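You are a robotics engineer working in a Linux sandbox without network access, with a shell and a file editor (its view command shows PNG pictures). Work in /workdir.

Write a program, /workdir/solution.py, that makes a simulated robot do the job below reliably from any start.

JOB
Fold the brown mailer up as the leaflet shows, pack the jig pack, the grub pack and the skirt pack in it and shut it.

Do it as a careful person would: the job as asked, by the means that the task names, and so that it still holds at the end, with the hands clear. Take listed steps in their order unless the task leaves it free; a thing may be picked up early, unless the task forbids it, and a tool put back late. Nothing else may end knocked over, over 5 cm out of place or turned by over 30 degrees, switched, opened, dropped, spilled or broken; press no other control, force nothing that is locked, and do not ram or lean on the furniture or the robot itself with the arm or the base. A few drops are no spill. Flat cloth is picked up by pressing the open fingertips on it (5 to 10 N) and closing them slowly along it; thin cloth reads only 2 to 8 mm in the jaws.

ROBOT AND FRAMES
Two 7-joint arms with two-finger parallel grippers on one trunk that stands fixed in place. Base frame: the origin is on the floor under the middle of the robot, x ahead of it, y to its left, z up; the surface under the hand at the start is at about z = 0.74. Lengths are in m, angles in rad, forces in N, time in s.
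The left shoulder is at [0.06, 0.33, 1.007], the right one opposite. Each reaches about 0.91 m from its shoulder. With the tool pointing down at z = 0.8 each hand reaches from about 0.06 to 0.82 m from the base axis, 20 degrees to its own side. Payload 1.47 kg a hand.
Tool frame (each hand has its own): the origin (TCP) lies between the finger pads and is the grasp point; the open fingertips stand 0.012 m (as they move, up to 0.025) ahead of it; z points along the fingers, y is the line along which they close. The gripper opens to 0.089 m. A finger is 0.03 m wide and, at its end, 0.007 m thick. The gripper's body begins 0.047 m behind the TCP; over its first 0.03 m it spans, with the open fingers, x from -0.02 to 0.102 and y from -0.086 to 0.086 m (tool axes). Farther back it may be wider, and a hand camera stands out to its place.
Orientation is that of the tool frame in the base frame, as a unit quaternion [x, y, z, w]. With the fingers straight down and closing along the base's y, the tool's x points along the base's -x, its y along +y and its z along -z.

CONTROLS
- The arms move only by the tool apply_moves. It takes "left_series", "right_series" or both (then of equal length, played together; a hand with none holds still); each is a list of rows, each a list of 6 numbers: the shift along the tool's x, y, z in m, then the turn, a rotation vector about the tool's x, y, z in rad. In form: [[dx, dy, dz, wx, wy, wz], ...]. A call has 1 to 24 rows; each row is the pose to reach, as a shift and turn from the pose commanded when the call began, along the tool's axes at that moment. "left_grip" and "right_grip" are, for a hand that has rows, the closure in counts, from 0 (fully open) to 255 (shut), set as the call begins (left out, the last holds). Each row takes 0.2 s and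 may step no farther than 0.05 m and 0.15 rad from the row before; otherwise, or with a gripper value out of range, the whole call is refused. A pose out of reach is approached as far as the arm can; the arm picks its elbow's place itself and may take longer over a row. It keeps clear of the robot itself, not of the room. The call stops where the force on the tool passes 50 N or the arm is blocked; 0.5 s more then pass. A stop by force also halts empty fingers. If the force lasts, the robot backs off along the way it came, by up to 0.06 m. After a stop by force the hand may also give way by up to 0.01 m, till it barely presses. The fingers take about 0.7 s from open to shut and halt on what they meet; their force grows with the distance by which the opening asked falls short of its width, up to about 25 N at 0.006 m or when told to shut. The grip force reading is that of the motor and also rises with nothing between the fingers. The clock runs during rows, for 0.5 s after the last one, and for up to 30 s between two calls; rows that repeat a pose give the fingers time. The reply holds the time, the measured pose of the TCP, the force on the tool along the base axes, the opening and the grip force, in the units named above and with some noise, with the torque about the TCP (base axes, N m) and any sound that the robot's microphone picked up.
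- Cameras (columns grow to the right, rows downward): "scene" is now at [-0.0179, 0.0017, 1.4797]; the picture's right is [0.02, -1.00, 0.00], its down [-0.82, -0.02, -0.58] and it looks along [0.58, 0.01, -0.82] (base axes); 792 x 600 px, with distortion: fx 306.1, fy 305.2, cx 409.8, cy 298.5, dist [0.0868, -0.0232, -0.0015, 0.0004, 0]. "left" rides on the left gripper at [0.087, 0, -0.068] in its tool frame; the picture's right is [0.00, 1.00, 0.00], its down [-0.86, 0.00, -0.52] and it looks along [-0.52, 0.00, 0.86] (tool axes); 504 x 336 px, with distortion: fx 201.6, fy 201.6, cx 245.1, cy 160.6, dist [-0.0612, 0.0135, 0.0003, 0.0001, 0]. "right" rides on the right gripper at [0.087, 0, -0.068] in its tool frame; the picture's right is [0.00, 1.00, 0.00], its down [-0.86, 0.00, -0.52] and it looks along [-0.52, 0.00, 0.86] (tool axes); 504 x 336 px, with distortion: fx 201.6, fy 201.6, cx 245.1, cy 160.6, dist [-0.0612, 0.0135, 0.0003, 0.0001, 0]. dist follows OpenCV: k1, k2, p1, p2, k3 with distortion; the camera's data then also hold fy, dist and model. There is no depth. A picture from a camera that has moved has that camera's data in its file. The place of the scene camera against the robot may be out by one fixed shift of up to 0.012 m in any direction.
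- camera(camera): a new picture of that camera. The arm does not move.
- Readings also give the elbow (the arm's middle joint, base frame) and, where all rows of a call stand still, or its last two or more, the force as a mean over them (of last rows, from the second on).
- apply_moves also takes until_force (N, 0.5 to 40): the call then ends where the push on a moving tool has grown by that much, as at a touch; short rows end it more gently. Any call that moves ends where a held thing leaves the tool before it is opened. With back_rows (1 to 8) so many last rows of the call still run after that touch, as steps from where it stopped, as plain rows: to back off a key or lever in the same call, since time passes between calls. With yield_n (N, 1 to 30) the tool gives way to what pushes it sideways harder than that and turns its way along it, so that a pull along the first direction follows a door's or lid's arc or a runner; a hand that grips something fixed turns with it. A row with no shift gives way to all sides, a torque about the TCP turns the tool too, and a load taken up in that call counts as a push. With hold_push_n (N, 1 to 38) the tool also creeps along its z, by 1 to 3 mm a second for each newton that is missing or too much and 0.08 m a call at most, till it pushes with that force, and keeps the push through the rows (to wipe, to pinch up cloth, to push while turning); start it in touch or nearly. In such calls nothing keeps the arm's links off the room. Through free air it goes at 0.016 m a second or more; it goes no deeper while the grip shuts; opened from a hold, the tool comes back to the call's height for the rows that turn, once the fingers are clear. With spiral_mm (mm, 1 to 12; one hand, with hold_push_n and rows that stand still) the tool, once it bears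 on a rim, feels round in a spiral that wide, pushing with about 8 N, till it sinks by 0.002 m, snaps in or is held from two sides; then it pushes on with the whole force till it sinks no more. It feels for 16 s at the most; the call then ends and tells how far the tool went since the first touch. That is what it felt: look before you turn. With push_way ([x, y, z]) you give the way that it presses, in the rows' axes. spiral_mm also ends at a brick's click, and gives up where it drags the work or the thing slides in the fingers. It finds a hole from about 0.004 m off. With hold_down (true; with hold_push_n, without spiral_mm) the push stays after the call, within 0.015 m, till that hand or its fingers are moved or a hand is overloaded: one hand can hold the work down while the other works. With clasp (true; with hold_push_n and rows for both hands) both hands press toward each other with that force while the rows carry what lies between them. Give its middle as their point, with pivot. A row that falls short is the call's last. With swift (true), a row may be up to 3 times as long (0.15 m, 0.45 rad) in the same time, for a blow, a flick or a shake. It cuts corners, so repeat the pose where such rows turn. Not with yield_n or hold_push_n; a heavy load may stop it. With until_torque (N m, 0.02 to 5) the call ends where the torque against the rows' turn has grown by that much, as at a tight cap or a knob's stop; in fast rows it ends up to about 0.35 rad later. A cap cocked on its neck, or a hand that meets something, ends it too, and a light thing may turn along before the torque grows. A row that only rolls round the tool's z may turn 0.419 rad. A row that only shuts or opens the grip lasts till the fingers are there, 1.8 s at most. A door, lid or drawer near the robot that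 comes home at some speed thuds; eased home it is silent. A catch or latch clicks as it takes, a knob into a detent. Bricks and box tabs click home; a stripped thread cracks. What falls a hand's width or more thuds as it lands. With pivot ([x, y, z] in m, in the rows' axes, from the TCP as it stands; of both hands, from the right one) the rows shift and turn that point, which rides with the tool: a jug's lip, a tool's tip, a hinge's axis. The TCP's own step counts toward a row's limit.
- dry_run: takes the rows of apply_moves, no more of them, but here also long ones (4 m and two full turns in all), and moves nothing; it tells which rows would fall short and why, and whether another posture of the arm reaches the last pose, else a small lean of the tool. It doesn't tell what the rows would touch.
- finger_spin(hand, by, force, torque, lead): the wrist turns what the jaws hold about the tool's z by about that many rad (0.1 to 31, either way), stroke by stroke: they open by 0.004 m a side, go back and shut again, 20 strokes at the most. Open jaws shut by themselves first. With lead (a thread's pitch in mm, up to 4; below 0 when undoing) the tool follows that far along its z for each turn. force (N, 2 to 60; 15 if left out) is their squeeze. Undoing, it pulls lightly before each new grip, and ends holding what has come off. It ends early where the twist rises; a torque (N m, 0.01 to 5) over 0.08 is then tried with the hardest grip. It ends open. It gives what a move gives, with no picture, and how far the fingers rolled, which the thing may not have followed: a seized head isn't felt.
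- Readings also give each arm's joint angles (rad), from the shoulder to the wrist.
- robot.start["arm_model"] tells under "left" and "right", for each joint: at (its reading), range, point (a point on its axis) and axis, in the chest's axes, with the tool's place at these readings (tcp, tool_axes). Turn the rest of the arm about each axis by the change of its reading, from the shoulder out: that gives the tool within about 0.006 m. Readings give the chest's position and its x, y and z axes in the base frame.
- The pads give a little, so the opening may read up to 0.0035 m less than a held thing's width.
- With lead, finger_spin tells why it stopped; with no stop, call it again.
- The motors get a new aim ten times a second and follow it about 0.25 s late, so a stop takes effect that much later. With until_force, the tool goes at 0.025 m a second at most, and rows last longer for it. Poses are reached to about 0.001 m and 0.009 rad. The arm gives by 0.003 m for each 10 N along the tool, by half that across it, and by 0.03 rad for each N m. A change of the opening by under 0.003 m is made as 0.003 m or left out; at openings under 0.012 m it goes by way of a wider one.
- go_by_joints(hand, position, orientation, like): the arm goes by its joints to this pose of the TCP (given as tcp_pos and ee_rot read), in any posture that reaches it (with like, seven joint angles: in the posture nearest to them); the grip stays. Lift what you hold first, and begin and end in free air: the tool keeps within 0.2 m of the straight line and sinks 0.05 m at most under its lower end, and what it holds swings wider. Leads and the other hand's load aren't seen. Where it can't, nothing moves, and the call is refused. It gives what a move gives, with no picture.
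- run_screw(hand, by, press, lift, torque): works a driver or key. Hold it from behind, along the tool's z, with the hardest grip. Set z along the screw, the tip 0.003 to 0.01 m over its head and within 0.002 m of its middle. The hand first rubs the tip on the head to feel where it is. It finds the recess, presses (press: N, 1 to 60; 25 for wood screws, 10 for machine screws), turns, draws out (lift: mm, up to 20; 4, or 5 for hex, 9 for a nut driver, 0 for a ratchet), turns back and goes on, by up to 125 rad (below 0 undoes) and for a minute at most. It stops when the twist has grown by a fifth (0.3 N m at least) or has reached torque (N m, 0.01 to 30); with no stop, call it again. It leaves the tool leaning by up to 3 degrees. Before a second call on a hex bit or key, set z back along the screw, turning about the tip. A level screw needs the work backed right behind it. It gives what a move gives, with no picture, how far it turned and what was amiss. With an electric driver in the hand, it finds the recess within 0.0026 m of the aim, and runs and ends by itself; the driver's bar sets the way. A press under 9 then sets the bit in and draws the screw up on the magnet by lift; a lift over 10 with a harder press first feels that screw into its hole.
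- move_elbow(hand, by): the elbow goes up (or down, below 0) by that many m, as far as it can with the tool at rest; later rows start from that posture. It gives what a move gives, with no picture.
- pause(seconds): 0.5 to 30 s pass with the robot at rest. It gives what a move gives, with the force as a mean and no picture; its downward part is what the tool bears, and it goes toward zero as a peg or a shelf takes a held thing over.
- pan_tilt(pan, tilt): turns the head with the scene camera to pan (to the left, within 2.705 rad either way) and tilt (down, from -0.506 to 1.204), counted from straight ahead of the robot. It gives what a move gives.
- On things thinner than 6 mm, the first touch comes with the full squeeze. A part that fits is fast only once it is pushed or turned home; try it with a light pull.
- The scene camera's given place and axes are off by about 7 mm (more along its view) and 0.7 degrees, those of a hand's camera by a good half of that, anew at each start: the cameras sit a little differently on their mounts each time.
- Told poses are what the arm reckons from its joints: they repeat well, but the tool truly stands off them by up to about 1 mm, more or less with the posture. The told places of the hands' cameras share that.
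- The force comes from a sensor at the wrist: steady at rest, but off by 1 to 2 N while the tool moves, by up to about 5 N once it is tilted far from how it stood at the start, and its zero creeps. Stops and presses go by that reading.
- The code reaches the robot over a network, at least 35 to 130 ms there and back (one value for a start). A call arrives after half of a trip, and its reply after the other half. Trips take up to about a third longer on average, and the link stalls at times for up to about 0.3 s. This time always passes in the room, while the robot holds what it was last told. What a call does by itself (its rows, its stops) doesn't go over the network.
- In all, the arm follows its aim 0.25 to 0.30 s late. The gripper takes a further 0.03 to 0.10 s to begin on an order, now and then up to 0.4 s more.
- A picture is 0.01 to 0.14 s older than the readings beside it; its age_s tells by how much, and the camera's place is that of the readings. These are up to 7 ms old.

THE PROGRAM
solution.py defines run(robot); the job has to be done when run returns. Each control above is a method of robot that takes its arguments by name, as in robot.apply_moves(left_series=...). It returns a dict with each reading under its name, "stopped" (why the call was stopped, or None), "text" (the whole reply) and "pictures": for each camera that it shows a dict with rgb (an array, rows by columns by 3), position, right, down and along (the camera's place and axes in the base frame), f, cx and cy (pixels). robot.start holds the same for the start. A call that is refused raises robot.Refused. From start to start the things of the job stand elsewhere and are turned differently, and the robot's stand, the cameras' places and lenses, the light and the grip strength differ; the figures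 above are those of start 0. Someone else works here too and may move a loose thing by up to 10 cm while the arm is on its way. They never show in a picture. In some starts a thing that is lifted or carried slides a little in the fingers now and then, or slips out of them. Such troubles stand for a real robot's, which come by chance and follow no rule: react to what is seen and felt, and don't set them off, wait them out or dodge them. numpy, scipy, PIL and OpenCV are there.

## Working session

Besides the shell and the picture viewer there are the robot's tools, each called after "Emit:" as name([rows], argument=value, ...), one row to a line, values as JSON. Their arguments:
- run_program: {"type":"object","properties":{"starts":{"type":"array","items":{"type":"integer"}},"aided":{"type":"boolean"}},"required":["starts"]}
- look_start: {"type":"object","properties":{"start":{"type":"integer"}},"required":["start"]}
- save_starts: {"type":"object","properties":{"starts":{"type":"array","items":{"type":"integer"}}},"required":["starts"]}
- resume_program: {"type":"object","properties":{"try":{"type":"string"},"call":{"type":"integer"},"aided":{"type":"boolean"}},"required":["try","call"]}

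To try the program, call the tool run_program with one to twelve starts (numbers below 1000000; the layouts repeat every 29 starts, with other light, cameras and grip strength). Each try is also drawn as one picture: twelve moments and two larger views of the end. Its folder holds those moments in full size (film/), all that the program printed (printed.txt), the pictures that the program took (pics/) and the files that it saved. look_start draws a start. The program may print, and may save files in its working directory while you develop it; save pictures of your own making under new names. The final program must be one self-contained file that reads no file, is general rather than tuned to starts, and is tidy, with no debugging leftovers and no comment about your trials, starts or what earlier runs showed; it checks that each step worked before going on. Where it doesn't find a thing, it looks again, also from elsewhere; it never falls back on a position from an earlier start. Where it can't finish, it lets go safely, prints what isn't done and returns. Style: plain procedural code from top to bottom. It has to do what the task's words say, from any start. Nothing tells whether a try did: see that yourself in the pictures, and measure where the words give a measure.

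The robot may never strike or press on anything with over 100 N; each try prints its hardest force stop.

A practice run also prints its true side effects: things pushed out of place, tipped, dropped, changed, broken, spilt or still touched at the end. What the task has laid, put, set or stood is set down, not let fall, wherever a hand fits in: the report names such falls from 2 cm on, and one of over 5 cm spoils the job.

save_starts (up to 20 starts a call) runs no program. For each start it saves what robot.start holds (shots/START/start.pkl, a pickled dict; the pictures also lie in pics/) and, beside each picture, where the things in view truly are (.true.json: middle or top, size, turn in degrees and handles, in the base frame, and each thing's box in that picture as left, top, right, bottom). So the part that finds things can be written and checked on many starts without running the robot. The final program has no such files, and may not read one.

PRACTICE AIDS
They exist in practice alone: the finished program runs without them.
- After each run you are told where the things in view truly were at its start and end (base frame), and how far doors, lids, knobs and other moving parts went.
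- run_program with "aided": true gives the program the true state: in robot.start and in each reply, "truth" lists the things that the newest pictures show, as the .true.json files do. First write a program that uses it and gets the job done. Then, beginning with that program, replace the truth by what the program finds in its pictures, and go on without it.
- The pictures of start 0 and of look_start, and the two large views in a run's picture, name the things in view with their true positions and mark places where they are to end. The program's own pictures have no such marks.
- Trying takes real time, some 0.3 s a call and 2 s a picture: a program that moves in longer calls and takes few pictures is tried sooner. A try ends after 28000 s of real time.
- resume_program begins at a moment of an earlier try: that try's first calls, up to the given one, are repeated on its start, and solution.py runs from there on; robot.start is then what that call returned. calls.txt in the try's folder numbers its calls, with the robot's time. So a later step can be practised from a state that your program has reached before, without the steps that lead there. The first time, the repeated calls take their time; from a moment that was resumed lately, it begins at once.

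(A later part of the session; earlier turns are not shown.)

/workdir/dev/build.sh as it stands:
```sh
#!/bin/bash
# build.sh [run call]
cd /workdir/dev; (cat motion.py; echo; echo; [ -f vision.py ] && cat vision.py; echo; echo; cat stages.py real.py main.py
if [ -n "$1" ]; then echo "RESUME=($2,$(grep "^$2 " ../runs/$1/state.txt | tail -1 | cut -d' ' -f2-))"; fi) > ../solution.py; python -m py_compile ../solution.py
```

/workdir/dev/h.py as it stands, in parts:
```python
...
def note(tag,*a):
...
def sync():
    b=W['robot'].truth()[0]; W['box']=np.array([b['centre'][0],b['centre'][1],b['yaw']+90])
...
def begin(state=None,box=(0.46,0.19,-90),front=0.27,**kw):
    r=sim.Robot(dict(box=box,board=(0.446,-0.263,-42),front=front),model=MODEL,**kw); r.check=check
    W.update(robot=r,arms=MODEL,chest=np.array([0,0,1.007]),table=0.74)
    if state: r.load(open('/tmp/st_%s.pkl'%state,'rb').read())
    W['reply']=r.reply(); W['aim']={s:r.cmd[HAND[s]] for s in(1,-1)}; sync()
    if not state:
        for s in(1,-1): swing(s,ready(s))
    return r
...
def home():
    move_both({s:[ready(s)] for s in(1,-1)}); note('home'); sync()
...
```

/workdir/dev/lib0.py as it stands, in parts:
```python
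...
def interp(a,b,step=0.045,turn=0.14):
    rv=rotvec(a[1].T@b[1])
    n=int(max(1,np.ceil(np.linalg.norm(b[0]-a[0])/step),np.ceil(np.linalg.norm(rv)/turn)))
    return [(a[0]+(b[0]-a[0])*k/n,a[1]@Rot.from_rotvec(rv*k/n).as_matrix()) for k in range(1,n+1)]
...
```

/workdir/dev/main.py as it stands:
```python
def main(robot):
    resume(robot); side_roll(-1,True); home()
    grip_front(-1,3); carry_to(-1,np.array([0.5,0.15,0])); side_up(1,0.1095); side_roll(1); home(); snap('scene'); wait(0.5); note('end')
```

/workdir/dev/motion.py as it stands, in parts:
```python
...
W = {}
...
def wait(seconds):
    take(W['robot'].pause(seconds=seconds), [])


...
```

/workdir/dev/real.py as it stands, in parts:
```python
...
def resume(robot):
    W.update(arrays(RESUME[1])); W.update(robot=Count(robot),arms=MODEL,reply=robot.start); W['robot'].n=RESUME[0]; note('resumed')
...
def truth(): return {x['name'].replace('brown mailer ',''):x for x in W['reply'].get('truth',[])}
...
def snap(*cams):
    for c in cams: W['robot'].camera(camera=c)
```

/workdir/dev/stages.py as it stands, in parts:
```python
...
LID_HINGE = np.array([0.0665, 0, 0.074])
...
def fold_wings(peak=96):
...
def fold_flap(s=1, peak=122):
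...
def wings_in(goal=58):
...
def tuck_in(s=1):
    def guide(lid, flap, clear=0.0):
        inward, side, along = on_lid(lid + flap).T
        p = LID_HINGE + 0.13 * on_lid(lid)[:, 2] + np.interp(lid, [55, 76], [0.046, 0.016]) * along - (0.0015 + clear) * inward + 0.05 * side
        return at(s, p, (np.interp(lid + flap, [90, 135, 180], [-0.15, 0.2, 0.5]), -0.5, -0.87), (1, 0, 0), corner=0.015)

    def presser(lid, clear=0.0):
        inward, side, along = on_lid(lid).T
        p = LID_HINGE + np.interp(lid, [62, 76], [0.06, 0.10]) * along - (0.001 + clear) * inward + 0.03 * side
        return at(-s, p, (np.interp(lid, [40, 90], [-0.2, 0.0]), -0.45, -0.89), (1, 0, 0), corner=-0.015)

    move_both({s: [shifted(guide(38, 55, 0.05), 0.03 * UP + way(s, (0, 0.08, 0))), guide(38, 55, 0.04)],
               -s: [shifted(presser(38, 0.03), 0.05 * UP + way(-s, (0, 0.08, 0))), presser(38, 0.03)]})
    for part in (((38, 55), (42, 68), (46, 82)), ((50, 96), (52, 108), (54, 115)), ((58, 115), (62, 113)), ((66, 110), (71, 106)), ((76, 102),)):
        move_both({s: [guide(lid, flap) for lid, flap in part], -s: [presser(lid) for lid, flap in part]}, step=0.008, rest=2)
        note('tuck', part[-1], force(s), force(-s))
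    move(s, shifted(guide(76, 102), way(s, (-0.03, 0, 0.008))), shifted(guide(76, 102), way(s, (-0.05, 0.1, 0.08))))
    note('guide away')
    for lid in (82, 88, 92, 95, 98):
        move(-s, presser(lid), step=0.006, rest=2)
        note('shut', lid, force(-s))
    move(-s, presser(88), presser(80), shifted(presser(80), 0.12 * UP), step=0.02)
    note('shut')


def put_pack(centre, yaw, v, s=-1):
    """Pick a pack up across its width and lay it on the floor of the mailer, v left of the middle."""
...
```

View /tmp/s.png

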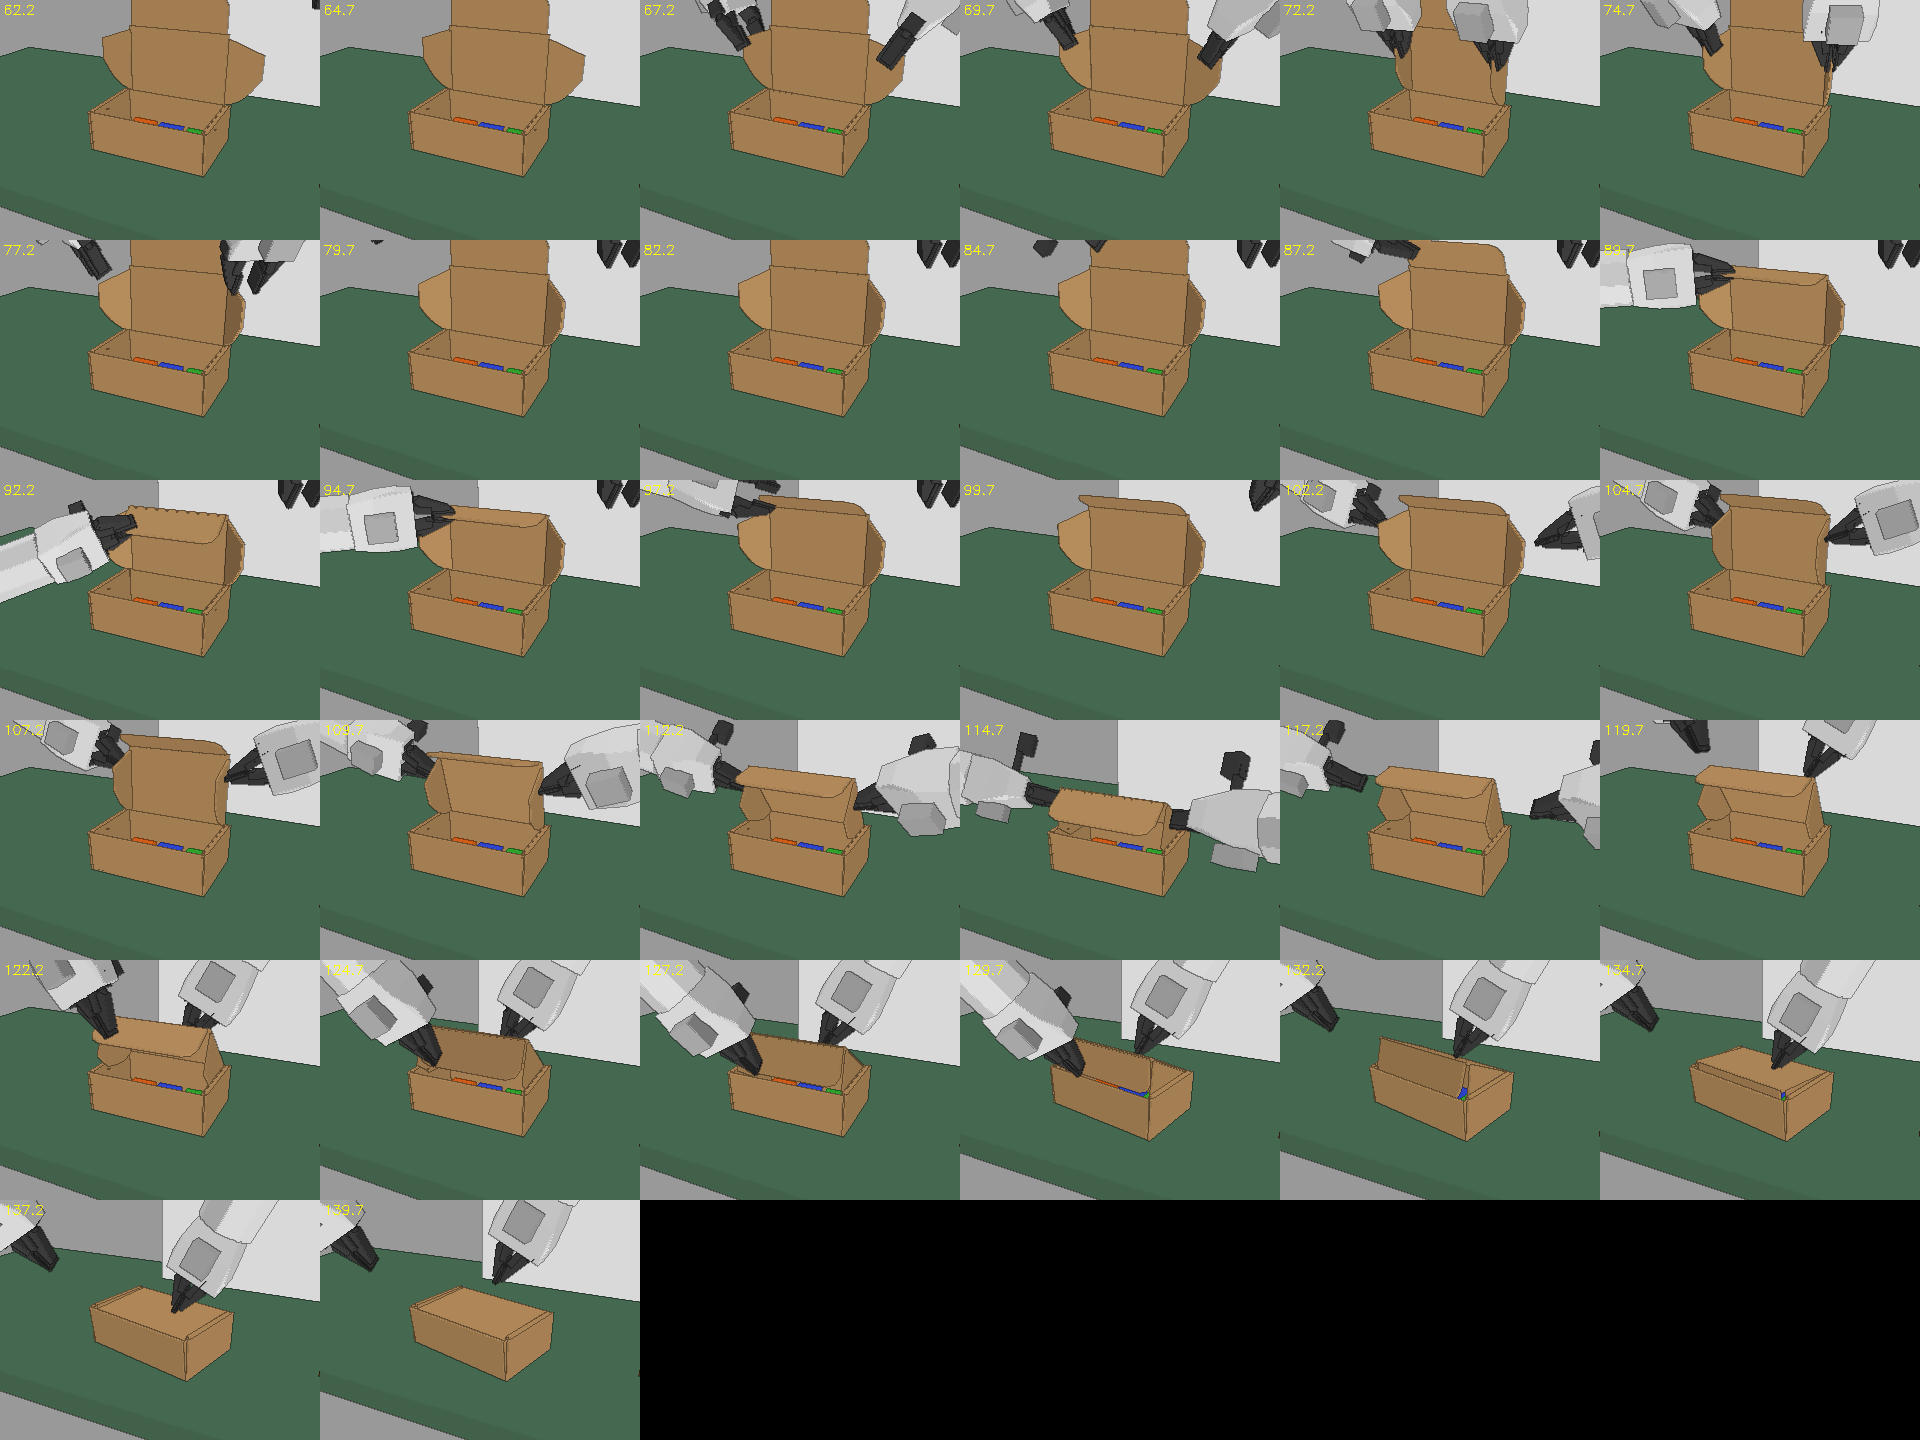

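```bash
cd /workdir; python - <<'E'
s=open('dev/stages.py').read()
s=s.replace("p = LID_HINGE + np.interp(lid, [62, 76], [0.06, 0.10]) * along - (0.001 + clear) * inward + 0.03 * side","p = LID_HINGE + 0.085 * along - (0.001 + clear) * inward + 0.008 * side")
s=s.replace("* inward + 0.05 * side","* inward + 0.02 * side")
open('dev/stages.py','w').write(s)
E
cat > /tmp/t.py <<'E'
exec(open('/workdir/dev/h.py').read())
import h as _ 
E
cat > /tmp/t.py <<'E'
exec(open('/workdir/dev/h.py').read())
for d in ((0,0,0),(0.006,0,0),(-0.006,0.004,2)):
  r=begin('wingsin'); note('go'); r.flap=False; W['box']+=d
  try: tuck_in()
  except Setback as e: note('SETBACK',e)
E
python /tmp/t.py | sed -E 's/(jig|gru|ski)\([^)]*\) //g'
```

```text
117.6 go FW=88 BW=91 lid=34 TF=65 LFE=90 LBE=90 LLW=87 LOW=89 LWT=79 LIW=101 RFE=90 RBE=90 RLW=87 ROW=89 RWT=79 RIW=101 (0.497, 0.15, 0.1, 0.0) || 
123.6 tuck (46, 82) [-0.3 -0.   1.2] [0.1 0.  0.7] lid=44 TF=84 LWT=80 RWT=80 || lid|R tip 3N, L tip|tuck flap 1N
125.8 tuck (54, 115) [-2.4  0.1  1.9] [0.8 0.  0.8] lid=52 TF=115 LLW=88 RLW=88 (0.497, 0.15, 0.0, 0.0) || lid|R tip 5N, L tip|tuck flap 3N
127.2 tuck (62, 113) [-3.1  0.  -1.4] [ 3.4 -0.1  5.5] lid=58 TF=112 LIW=100 RIW=100 || lid|R tip 7N, L tip|tuck flap 3N
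128.6 tuck (71, 106) [-3.7  0.  -1.7] [ 2.7 -0.   6.3] lid=67 TF=104 || lid|R tip 7N, L tip|tuck flap 3N
129.8 tuck (76, 102) [-2.3  0.  -1.3] [ 1.8 -0.   5.6] lid=73 TF=101 (0.497, 0.15, -0.1, 0.0) || lid|R tip 7N, L tip|tuck flap 3N
131.2 guide away FW=84 lid=74 TF=99 || lid|R tip 6N, L tip|tuck flap 2N IK:left j4
132.6 shut 82 [0.6 0.  3.4] lid=80 TF=96 || lid|R tip 4N
134.0 shut 88 [0.3 0.  3.5] lid=86 TF=93 || lid|R tip 4N
135.2 shut 92 [0.  0.  5.2] lid=90 TF=90 || lid|R tip 5N
136.4 shut 95 [-0.4 -0.1 11.3] lid=91 || lid|R tip 11N
137.6 shut 98 [-1.1 -0.3 18.9]  || lid|R tip 19N
139.8 shut LIW=101 RIW=101 || lid|R tip 18N
117.6 go FW=88 lid=34 TF=65 LLW=87 LWT=79 RLW=87 RWT=79 (0.497, 0.15, 0.1, 0.0) || 
123.6 tuck (46, 82) [-0.5 -0.   1.5] [0. 0. 0.] lid=42 TF=91 || lid|R tip 3N, L tip|tuck flap 2N
125.8 tuck (54, 115) [-2.5  0.1  1.8] [0.8 0.  1. ] lid=50 TF=121 LLW=88 LWT=80 RLW=88 RWT=80 (0.498, 0.15, -0.1, 0.0) || L tip|tuck flap 3N, lid|R tip 5N
127.2 tuck (62, 113) [-3.   0.  -1.7] [ 3.4 -0.1  6.3] lid=56 TF=119 LIW=100 RIW=100 || lid|R tip 7N, L tip|tuck flap 3N
128.6 tuck (71, 106) [-3.8  0.  -2.5] [ 2.5 -0.1  8.1] lid=65 TF=114 || lid|R tip 9N, L tip|tuck flap 3N
129.8 tuck (76, 102) [-4.4  0.1 -3.1] [ 2.3 -0.   9.1] lid=70 TF=111 (0.498, 0.15, -0.2, 0.0) || lid|R tip 10N, L tip|tuck flap 4N
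131.2 guide away FW=84 lid=72 TF=99 || lid|R tip 10N, L tip|tuck flap 3N IK:left j4
132.6 shut 82 [0.  0.1 3.9] lid=79 TF=97 || lid|R tip 5N
134.0 shut 88 [-0.2  0.1  3.8] lid=86 TF=93 || lid|R tip 4N
135.2 shut 92 [-0.4  0.   5.8] lid=90 TF=90 || lid|R tip 6N
136.4 shut 95 [-0.7 -0.1 11.7] lid=91 TF=89 || lid|R tip 12N
137.6 shut 98 [-1.4 -0.3 19.3]  || lid|R tip 19N
139.8 shut LIW=101 RIW=101 || lid|R tip 19N
117.6 go FW=88 lid=34 TF=65 LLW=87 LWT=79 RLW=87 RWT=79 (0.497, 0.15, 0.1, 0.0) || 
123.6 tuck (46, 82) [-0.2 -0.   0.7] [0.5 0.4 1.3] lid=46 TF=77 LWT=80 RWT=80 (0.496, 0.15, 0.0, 0.0) || lid|R tip 3N, L tip|tuck flap 1N
125.8 tuck (54, 115) [-2.  -0.1  2. ] [0.6 0.3 0.4] lid=54 TF=108 LLW=88 RLW=88 (0.497, 0.15, 0.0, 0.0) || lid|R tip 4N, L tip|tuck flap 3N
127.2 tuck (62, 113) [-3.  0. -1.] [3.3 0.5 4.6] lid=60 TF=104 || lid|R tip 6N, L tip|tuck flap 3N
128.6 tuck (71, 106) [0. 0. 0.] [1.8 0.5 3.7] FW=83 lid=69 TF=99 (0.496, 0.15, 0.0, 0.0) || lid|R tip 6N, L tip|tuck flap 3N
129.8 tuck (76, 102) [0. 0. 0.] [1.4 0.5 3.5] lid=74 TF=98 || lid|R tip 5N
131.2 guide away  || lid|R tip 4N IK:left j4
132.6 shut 82 [0.8 0.4 3.2] lid=80 TF=96 || lid|R tip 4N
134.0 shut 88 [0.6 0.3 3.3] lid=86 TF=93 || lid|R tip 4N
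135.2 shut 92 [0.2 0.2 4.8] lid=90 TF=90 || lid|R tip 5N
136.4 shut 95 [-0.2 -0.  11. ]  || lid|R tip 11N
137.6 shut 98 [-1.  -0.2 18.6]  || lid|R tip 19N
139.8 shut  || lid|R tip 18N
```

```bash
cd /workdir; python - <<'E'
s=open('dev/stages.py').read()
s=s.replace("((50, 96), (52, 108), (54, 115)), ((58, 115), (62, 113)), ((66, 110), (71, 106))","((49, 96), (51, 108), (53, 118)), ((58, 118), (62, 116)), ((66, 112), (71, 107))")
open('dev/stages.py','w').write(s)
open('dev/main.py','w').write('''def main(robot):
    resume(robot); T=truth()
    for n,v in (('jig',0.056),('grub',-0.056),('skirt',0)):
        x=T[n+' pack']; put_pack(x['centre'],x['yaw'],v)
    home(); snap('scene'); wait(0.5); sync()
    fold_wings(); snap('scene'); wait(0.5); sync(); fold_flap(); home(); wings_in(); snap('scene'); wait(0.5); sync(); note('seen'); tuck_in(); home(); snap('scene'); wait(3); note('end')
''')
E
dev/build.sh 042_start9 195
```

```text
(no output)
```

Emit:
resume_program(try="042_start9", call=195, aided=true)

```text
start 9: the program crashed; ended at 395 s after 8 calls; force stops 0; side effects: none; picture: runs/043_start9/film.png
truly, at the start (base frame, m): brown mailer middle [0.573, 0.24, 0.741], turned -78.0 degrees; jig pack middle [0.682, -0.175, 0.76], turned -175.0 degrees; brown mailer inside top [0.577, 0.241, 0.743], turned -78.0 degrees; grub pack middle [0.694, -0.254, 0.76], turned -172.0 degrees; skirt pack middle [0.705, -0.334, 0.76], turned -168.0 degrees; brown mailer front wall middle [0.472, 0.219, 0.741], turned to 0.0 degrees (shut 90.0, open 0.0); brown mailer left front ear middle [0.446, 0.352, 0.741], turned to -0.0 degrees (shut 90.0, open 0.0); brown mailer right front ear middle [0.501, 0.087, 0.741], turned to -0.0 degrees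 (shut 90.0, open 0.0); brown mailer left outer wall middle [0.543, 0.382, 0.741], turned to 0.0 degrees (shut 90.0, open 0.0); brown mailer right outer wall middle [0.602, 0.098, 0.741], turned to 0.0 degrees (shut 90.0, open 0.0); brown mailer left wall top middle [0.535, 0.421, 0.741], turned to 0.0 degrees (shut 90.0, open 0.0); brown mailer back wall middle [0.674, 0.261, 0.741], turned to -0.0 degrees (shut 90.0, open 0.0); brown mailer right wall top middle [0.61, 0.059, 0.741], turned to 0.0 degrees (shut 90.0, open 0.0); brown mailer left inner wall middle [0.527, 0.46, 0.741], turned to 0.0 degrees (shut 90.0, open 0.0); brown mailer left back ear middle [0.645, 0.393, 0.741], turned to 0.0 degrees (shut 90.0, open 0.0); brown mailer right inner wall middle [0.618, 0.021, 0.741], turned to 0.0 degrees (shut 90.0, open 0.0)
truly, at the end (base frame, m): brown mailer middle [0.432, 0.373, 0.741], turned -105.0 degrees; jig pack middle [0.508, 0.206, 0.748], turned 178.0 degrees; brown mailer inside top [0.436, 0.372, 0.743], turned -105.0 degrees; grub pack middle [0.694, -0.254, 0.76], turned -172.0 degrees; skirt pack middle [0.705, -0.334, 0.76], turned -168.0 degrees; brown mailer right lid wing middle [0.462, 0.236, 0.88], turned to 1.5 degrees (shut 90.0, open 0.0); brown mailer tuck flap middle [0.492, 0.357, 0.977], turned to 1.1 degrees (shut 90.0, open 0.0); brown mailer right wall top middle [0.405, 0.271, 0.815], turned to 83.7 degrees (shut 90.0, open 0.0); brown mailer right back ear middle [0.44, 0.262, 0.777], turned to 89.6 degrees (shut 90.0, open 0.0); brown mailer right outer wall middle [0.404, 0.268, 0.778], turned to 89.7 degrees (shut 90.0, open 0.0); brown mailer right inner wall middle [0.406, 0.275, 0.779], turned to 95.7 degrees (shut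 90.0, open 0.0); brown mailer lid middle [0.495, 0.356, 0.879], turned to 1.3 degrees (shut 90.0, open 0.0); brown mailer left lid wing middle [0.527, 0.477, 0.88], turned to 1.1 degrees (shut 90.0, open 0.0); brown mailer right front ear middle [0.37, 0.281, 0.777], turned to 89.6 degrees (shut 90.0, open 0.0); brown mailer back wall middle [0.496, 0.356, 0.778], turned to 90.0 degrees (shut 90.0, open 0.0); brown mailer left wall top middle [0.459, 0.475, 0.815], turned to 82.2 degrees (shut 90.0, open 0.0)
truly, parts that move: brown mailer front wall turns from 90 (shut) to 0 (open) degrees: 0 at the start, 0 to 90.2 on the way, 90.1 at the end; brown mailer left front ear turns from 90 (shut) to 0 (open) degrees: -0 at the start, -0 to 91.7 on the way, 89.6 at the end; brown mailer right front ear turns from 90 (shut) to 0 (open) degrees: -0 at the start, -0 to 90.7 on the way, 89.6 at the end; brown mailer left outer wall turns from 90 (shut) to 0 (open) degrees: 0 at the start, 0 to 90.2 on the way, 89.7 at the end; brown mailer right outer wall turns from 90 (shut) to 0 (open) degrees: 0 at the start, 0 to 90.4 on the way, 89.7 at the end; brown mailer left wall top turns from 90 (shut) to 0 (open) degrees: 0 at the start, 0 to 98.2 on the way, 82.2 at the end; brown mailer back wall turns from 90 (shut) to 0 (open) degrees: -0 at the start, -0 to 90 on the way, 90 at the end; brown mailer right wall top turns from 90 (shut) to 0 (open) degrees: 0 at the start, 0 to 85.1 on the way, 83.7 at the end
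Traceback (most recent call last):
  File "solution.py", line 723, in run
    try: main(robot)
         ~~~~^^^^^^^
  File "solution.py", line 749, in main
    x=T[n+' pack']; put_pack(x['centre'],x['yaw'],v)
      ~^^^^^^^^^^^
KeyError: 'grub pack'
```

```bash
cd /workdir; cat runs/043*/log.txt
```

```text
374.6 #195 resumed brow(0.498, 0.149, 0.741, -1.0, 0) jig (0.682, -0.175, 0.76, -85.0, 0) LLW=1 RWT=84 LWT=82 TF=1 RFE=90 LFE=90 ROW=90 LOW=90 RIW=96 LIW=97 RBE=90 LBE=90 elbowL[0.01 0.32 1.3 ] elbowR[ 0.05 -0.34  1.31]
384.4 #199 pack gripped 0.046 [-0.6  0.1  0.4] elbowR[ 0.28 -0.28  1.2 ]
389.0 #200 pack over 0.046 [-0.8 -0.2 -0.4] brow(0.433, 0.373, 0.741, -14.0, 0) jig (0.507, 0.176, 0.864, 269.0, 16) RLW=2 lid=1 BW=90 FW=90 elbowR[ 0.21 -0.2   1.23]
391.8 #201 pack down 0.046 [-0.4  0.3 -0.4] brow(0.433, 0.373, 0.741, -15.0, 0) jig (0.508, 0.205, 0.758, 269.0, 16)
395.3 #203 pack brow(0.432, 0.373, 0.741, -15.0, 0) jig (0.508, 0.206, 0.748, 268.0, 0)
```

```bash
cd /workdir; ls; ls dev; wc -l dev/*.py; ls runs | tail -8
```

```text
__pycache__
dev
pics
runs
shots
solution.py
start0
a.png
build.sh
exp.py
h.py
kin.py
lib0.py
m0.png
m1.png
main.py
motion.py
real.py
sheet.py
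sim.py
stages.py
stages_old.py
vis.py
   21 dev/exp.py
   68 dev/h.py
   17 dev/kin.py
  118 dev/lib0.py
    6 dev/main.py
  200 dev/motion.py
   84 dev/real.py
    7 dev/sheet.py
  239 dev/sim.py
  457 dev/stages.py
  213 dev/stages_old.py
   16 dev/vis.py
 1446 total
036_start9
037_start9
038_start9
039_start9
040_start9
041_start9
042_start9
043_start9
```

```bash
cd /workdir; cat dev/motion.py
```

```text
import re

import cv2
import numpy as np
from scipy.spatial.transform import Rotation as Rot

UP = np.array([0.0, 0.0, 1.0])
HAND = {1: 'left', -1: 'right'}
WIDTHS = [0, .0024, .0056, .0095, .0156, .0257, .0367, .0467, .0576, .0677, .0789, .0888]
COUNTS = [255, 250, 240, 230, 210, 180, 150, 120, 90, 60, 30, 0]

W = {}


class Setback(Exception):
    """A step did not go as planned."""


def unit(v):
    v = np.asarray(v, float)
    return v / np.linalg.norm(v)


def sin(deg):
    return np.sin(np.radians(deg))


def cos(deg):
    return np.cos(np.radians(deg))


def turn(axis, deg):
    return Rot.from_rotvec(unit(axis) * np.radians(deg)).as_matrix()


def rotvec(R):
    return Rot.from_matrix(R).as_rotvec()


def frame(z, x):
    z = unit(z)
    x = unit(np.asarray(x, float) - z * np.dot(x, z))
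    return np.column_stack([x, np.cross(z, x), z])


def tip_length(width):
    """How far the fingertips stand ahead of the TCP at this opening."""
    return np.sqrt(0.055 ** 2 - (width / 2 - 0.009) ** 2) - 0.0299


def measured(s):
    r = W['reply']
    return np.array(r[HAND[s] + '_tcp_pos']), Rot.from_quat(r[HAND[s] + '_ee_rot']).as_matrix()


def force(s):
    r = W['reply']
    return np.array(r.get(HAND[s] + '_mean force', r[HAND[s] + '_ft_force']))


def opening(s):
    return W['reply'][HAND[s] + '_width']


def arm_pose(s, q):
    arm = W['arms'][HAND[s]]
    R, t, points, axes = np.eye(3), np.zeros(3), [], []
    for axis, point, angle in zip(arm['axis'], np.array(arm['point']), q - arm['at']):
        points.append(R @ point + t + W['chest'])
        axes.append(R @ unit(axis))
        step = turn(axis, np.degrees(angle))
        t, R = t + R @ (point - step @ point), R @ step
    return R @ arm['tcp'] + t + W['chest'], R @ np.array(arm['tool_axes']).T, np.array(points), np.array(axes)


def posture(s, pose, q=None):
    """Joint angles for a pose, with the elbow straight above the line from shoulder to wrist."""
    p, R = pose
    if q is None:
        wrist = p - 0.247 * R[:, 2] - W['chest'] - W['arms'][HAND[s]]['point'][0]
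        q = np.array([-s * np.arctan2(wrist[1], wrist[0]), 0.4, 0, 1.7, 0, 1.0, 0])
        left_over = arm_pose(s, q)[1].T @ R
        q[6] = -s * np.arctan2(left_over[1, 0], left_over[0, 0])
    free = [0, 1, 3, 4, 5, 6]
    for _ in range(100):
        at, axes_at, points, axes = arm_pose(s, q)
        error = np.r_[p - at, 0.3 * rotvec(R @ axes_at.T)]
        if np.linalg.norm(error) < 3e-4:
            break
        J = np.vstack([np.cross(axes, at - points).T, 0.3 * axes.T])[:, free]
        dq = J.T @ np.linalg.solve(J @ J.T + 1e-4 * np.eye(6), error)
        q[free] += dq * min(1, 0.3 / np.abs(dq).max())
    return q, np.linalg.norm(error)


def take(reply, hands):
    """Keep a reply; returns the row at which something slid out of the fingers, if it did."""
    W['reply'] = reply
    W['heard'] = W.get('heard', '') + str(reply.get('heard', ''))
    why = reply['stopped'] or next((f'{key}: {reply[key]}' for key in reply if 'out of reach' in key), None)
    if why is None:
        return None
    for s in hands:
        W['aim'][s] = measured(s)
    if 'held thing left' not in why:
        raise Setback(why)
    return int(re.search(r'row (\d+)', why).group(1))


def split(s, R):
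    """An orientation as a tilt from straight down and a heading that keeps the wrist off its stop."""
    axis = np.cross(-UP, R[:, 2])
    tilt = axis * np.arccos(np.clip(-R[2, 2], -1, 1)) / max(np.linalg.norm(axis), 1e-9)
    x = Rot.from_rotvec(-tilt).apply(R[:, 0])
    stop = np.radians(165 if s == 1 else 225)
    return np.r_[tilt, stop - (stop - np.arctan2(x[1], x[0])) % (2 * np.pi)]


def joined(parts):
    return Rot.from_rotvec(parts[:3]).as_matrix() @ frame(-UP, (np.cos(parts[3]), np.sin(parts[3]), 0))


def rows_through(s, poses, step):
    rows, (p0, R0) = [], W['aim'][s]
    for p, R in poses:
        a, b = split(s, R0), split(s, R)
        n = int(max(1, np.ceil(np.linalg.norm(p - p0) / step)))
        while True:
            Rs = [joined(a + (b - a) * k / n) for k in range(n + 1)]
            if all(np.linalg.norm(rotvec(A.T @ B)) < 0.145 for A, B in zip(Rs, Rs[1:])):
                break
            n += 1
        rows += [(p0 + (p - p0) * k / n, Rs[k]) for k in range(1, n + 1)]
        p0, R0 = p, R
    return rows


def move_both(paths, step=0.045, rest=0, widths={}):
    rows = {s: rows_through(s, poses, step) for s, poses in paths.items()}
    n = max(map(len, rows.values())) + rest
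    rows = {s: r + r[-1:] * (n - len(r)) for s, r in rows.items()}
    for i in range(0, n, 24):
        call = {}
        for s in rows:
            p0, R0 = W['aim'][s]
            call[HAND[s] + '_series'] = [np.r_[R0.T @ (p - p0), rotvec(R0.T @ R)].tolist() for p, R in rows[s][i:i + 24]]
            W['aim'][s] = rows[s][i:i + 24][-1]
            if widths.get(s) is not None:
                call[HAND[s] + '_grip'] = int(round(np.interp(widths[s], WIDTHS, COUNTS)))
        row = take(W['robot'].apply_moves(**call), rows)
        if row:
            return move_both({s: r[i + row - 1:] for s, r in rows.items()}, step, 0, widths)


def move(s, *poses, step=0.045, rest=0, width=None):
    move_both({s: poses}, step, rest, {s: width})


def shifted(pose, by):
    return pose[0] + by, pose[1]


def shift(s, by, **how):
    move(s, shifted(W['aim'][s], by), **how)


def swing(s, pose):
    q = posture(s, pose)[0]
    q[[4, 6]] = (q[[4, 6]] + np.pi) % (2 * np.pi) - np.pi
    W['aim'][s] = pose
    take(W['robot'].go_by_joints(hand=HAND[s], position=pose[0].tolist(),
                                 orientation=Rot.from_matrix(pose[1]).as_quat().tolist(), like=q.tolist()), [s])


def wait(seconds):
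    take(W['robot'].pause(seconds=seconds), [])


def way(s, v):
    """A direction given in the mailer's axes, mirrored for the side s, in the base frame."""
    return turn(UP, W['box'][2]) @ (np.array([1, s, 1]) * v)


def spot(s, p):
    return np.array([W['box'][0], W['box'][1], W['table']]) + way(s, p)


def at(s, p, z, x, width=0.0, pad=None, corner=0.0):
    """Tool pose that has its fingertip at p, all in the mailer's frame mirrored for the side s."""
    R = frame(way(s, z), way(s, x))
    tcp = spot(s, p) - tip_length(width) * R[:, 2] - corner * R[:, 0]
    if pad is not None:
        tcp -= width / 2 * R[:, 1] * np.sign(R[:, 1] @ way(s, pad))
    return tcp, R


def tip_in_box(s, width=0.0, corner=0.0):
    p, R = measured(s)
    tip = p + tip_length(width) * R[:, 2] + corner * R[:, 0]
    return np.array([1, s, 1]) * (turn(UP, -W['box'][2]) @ (tip - spot(s, np.zeros(3))))
```

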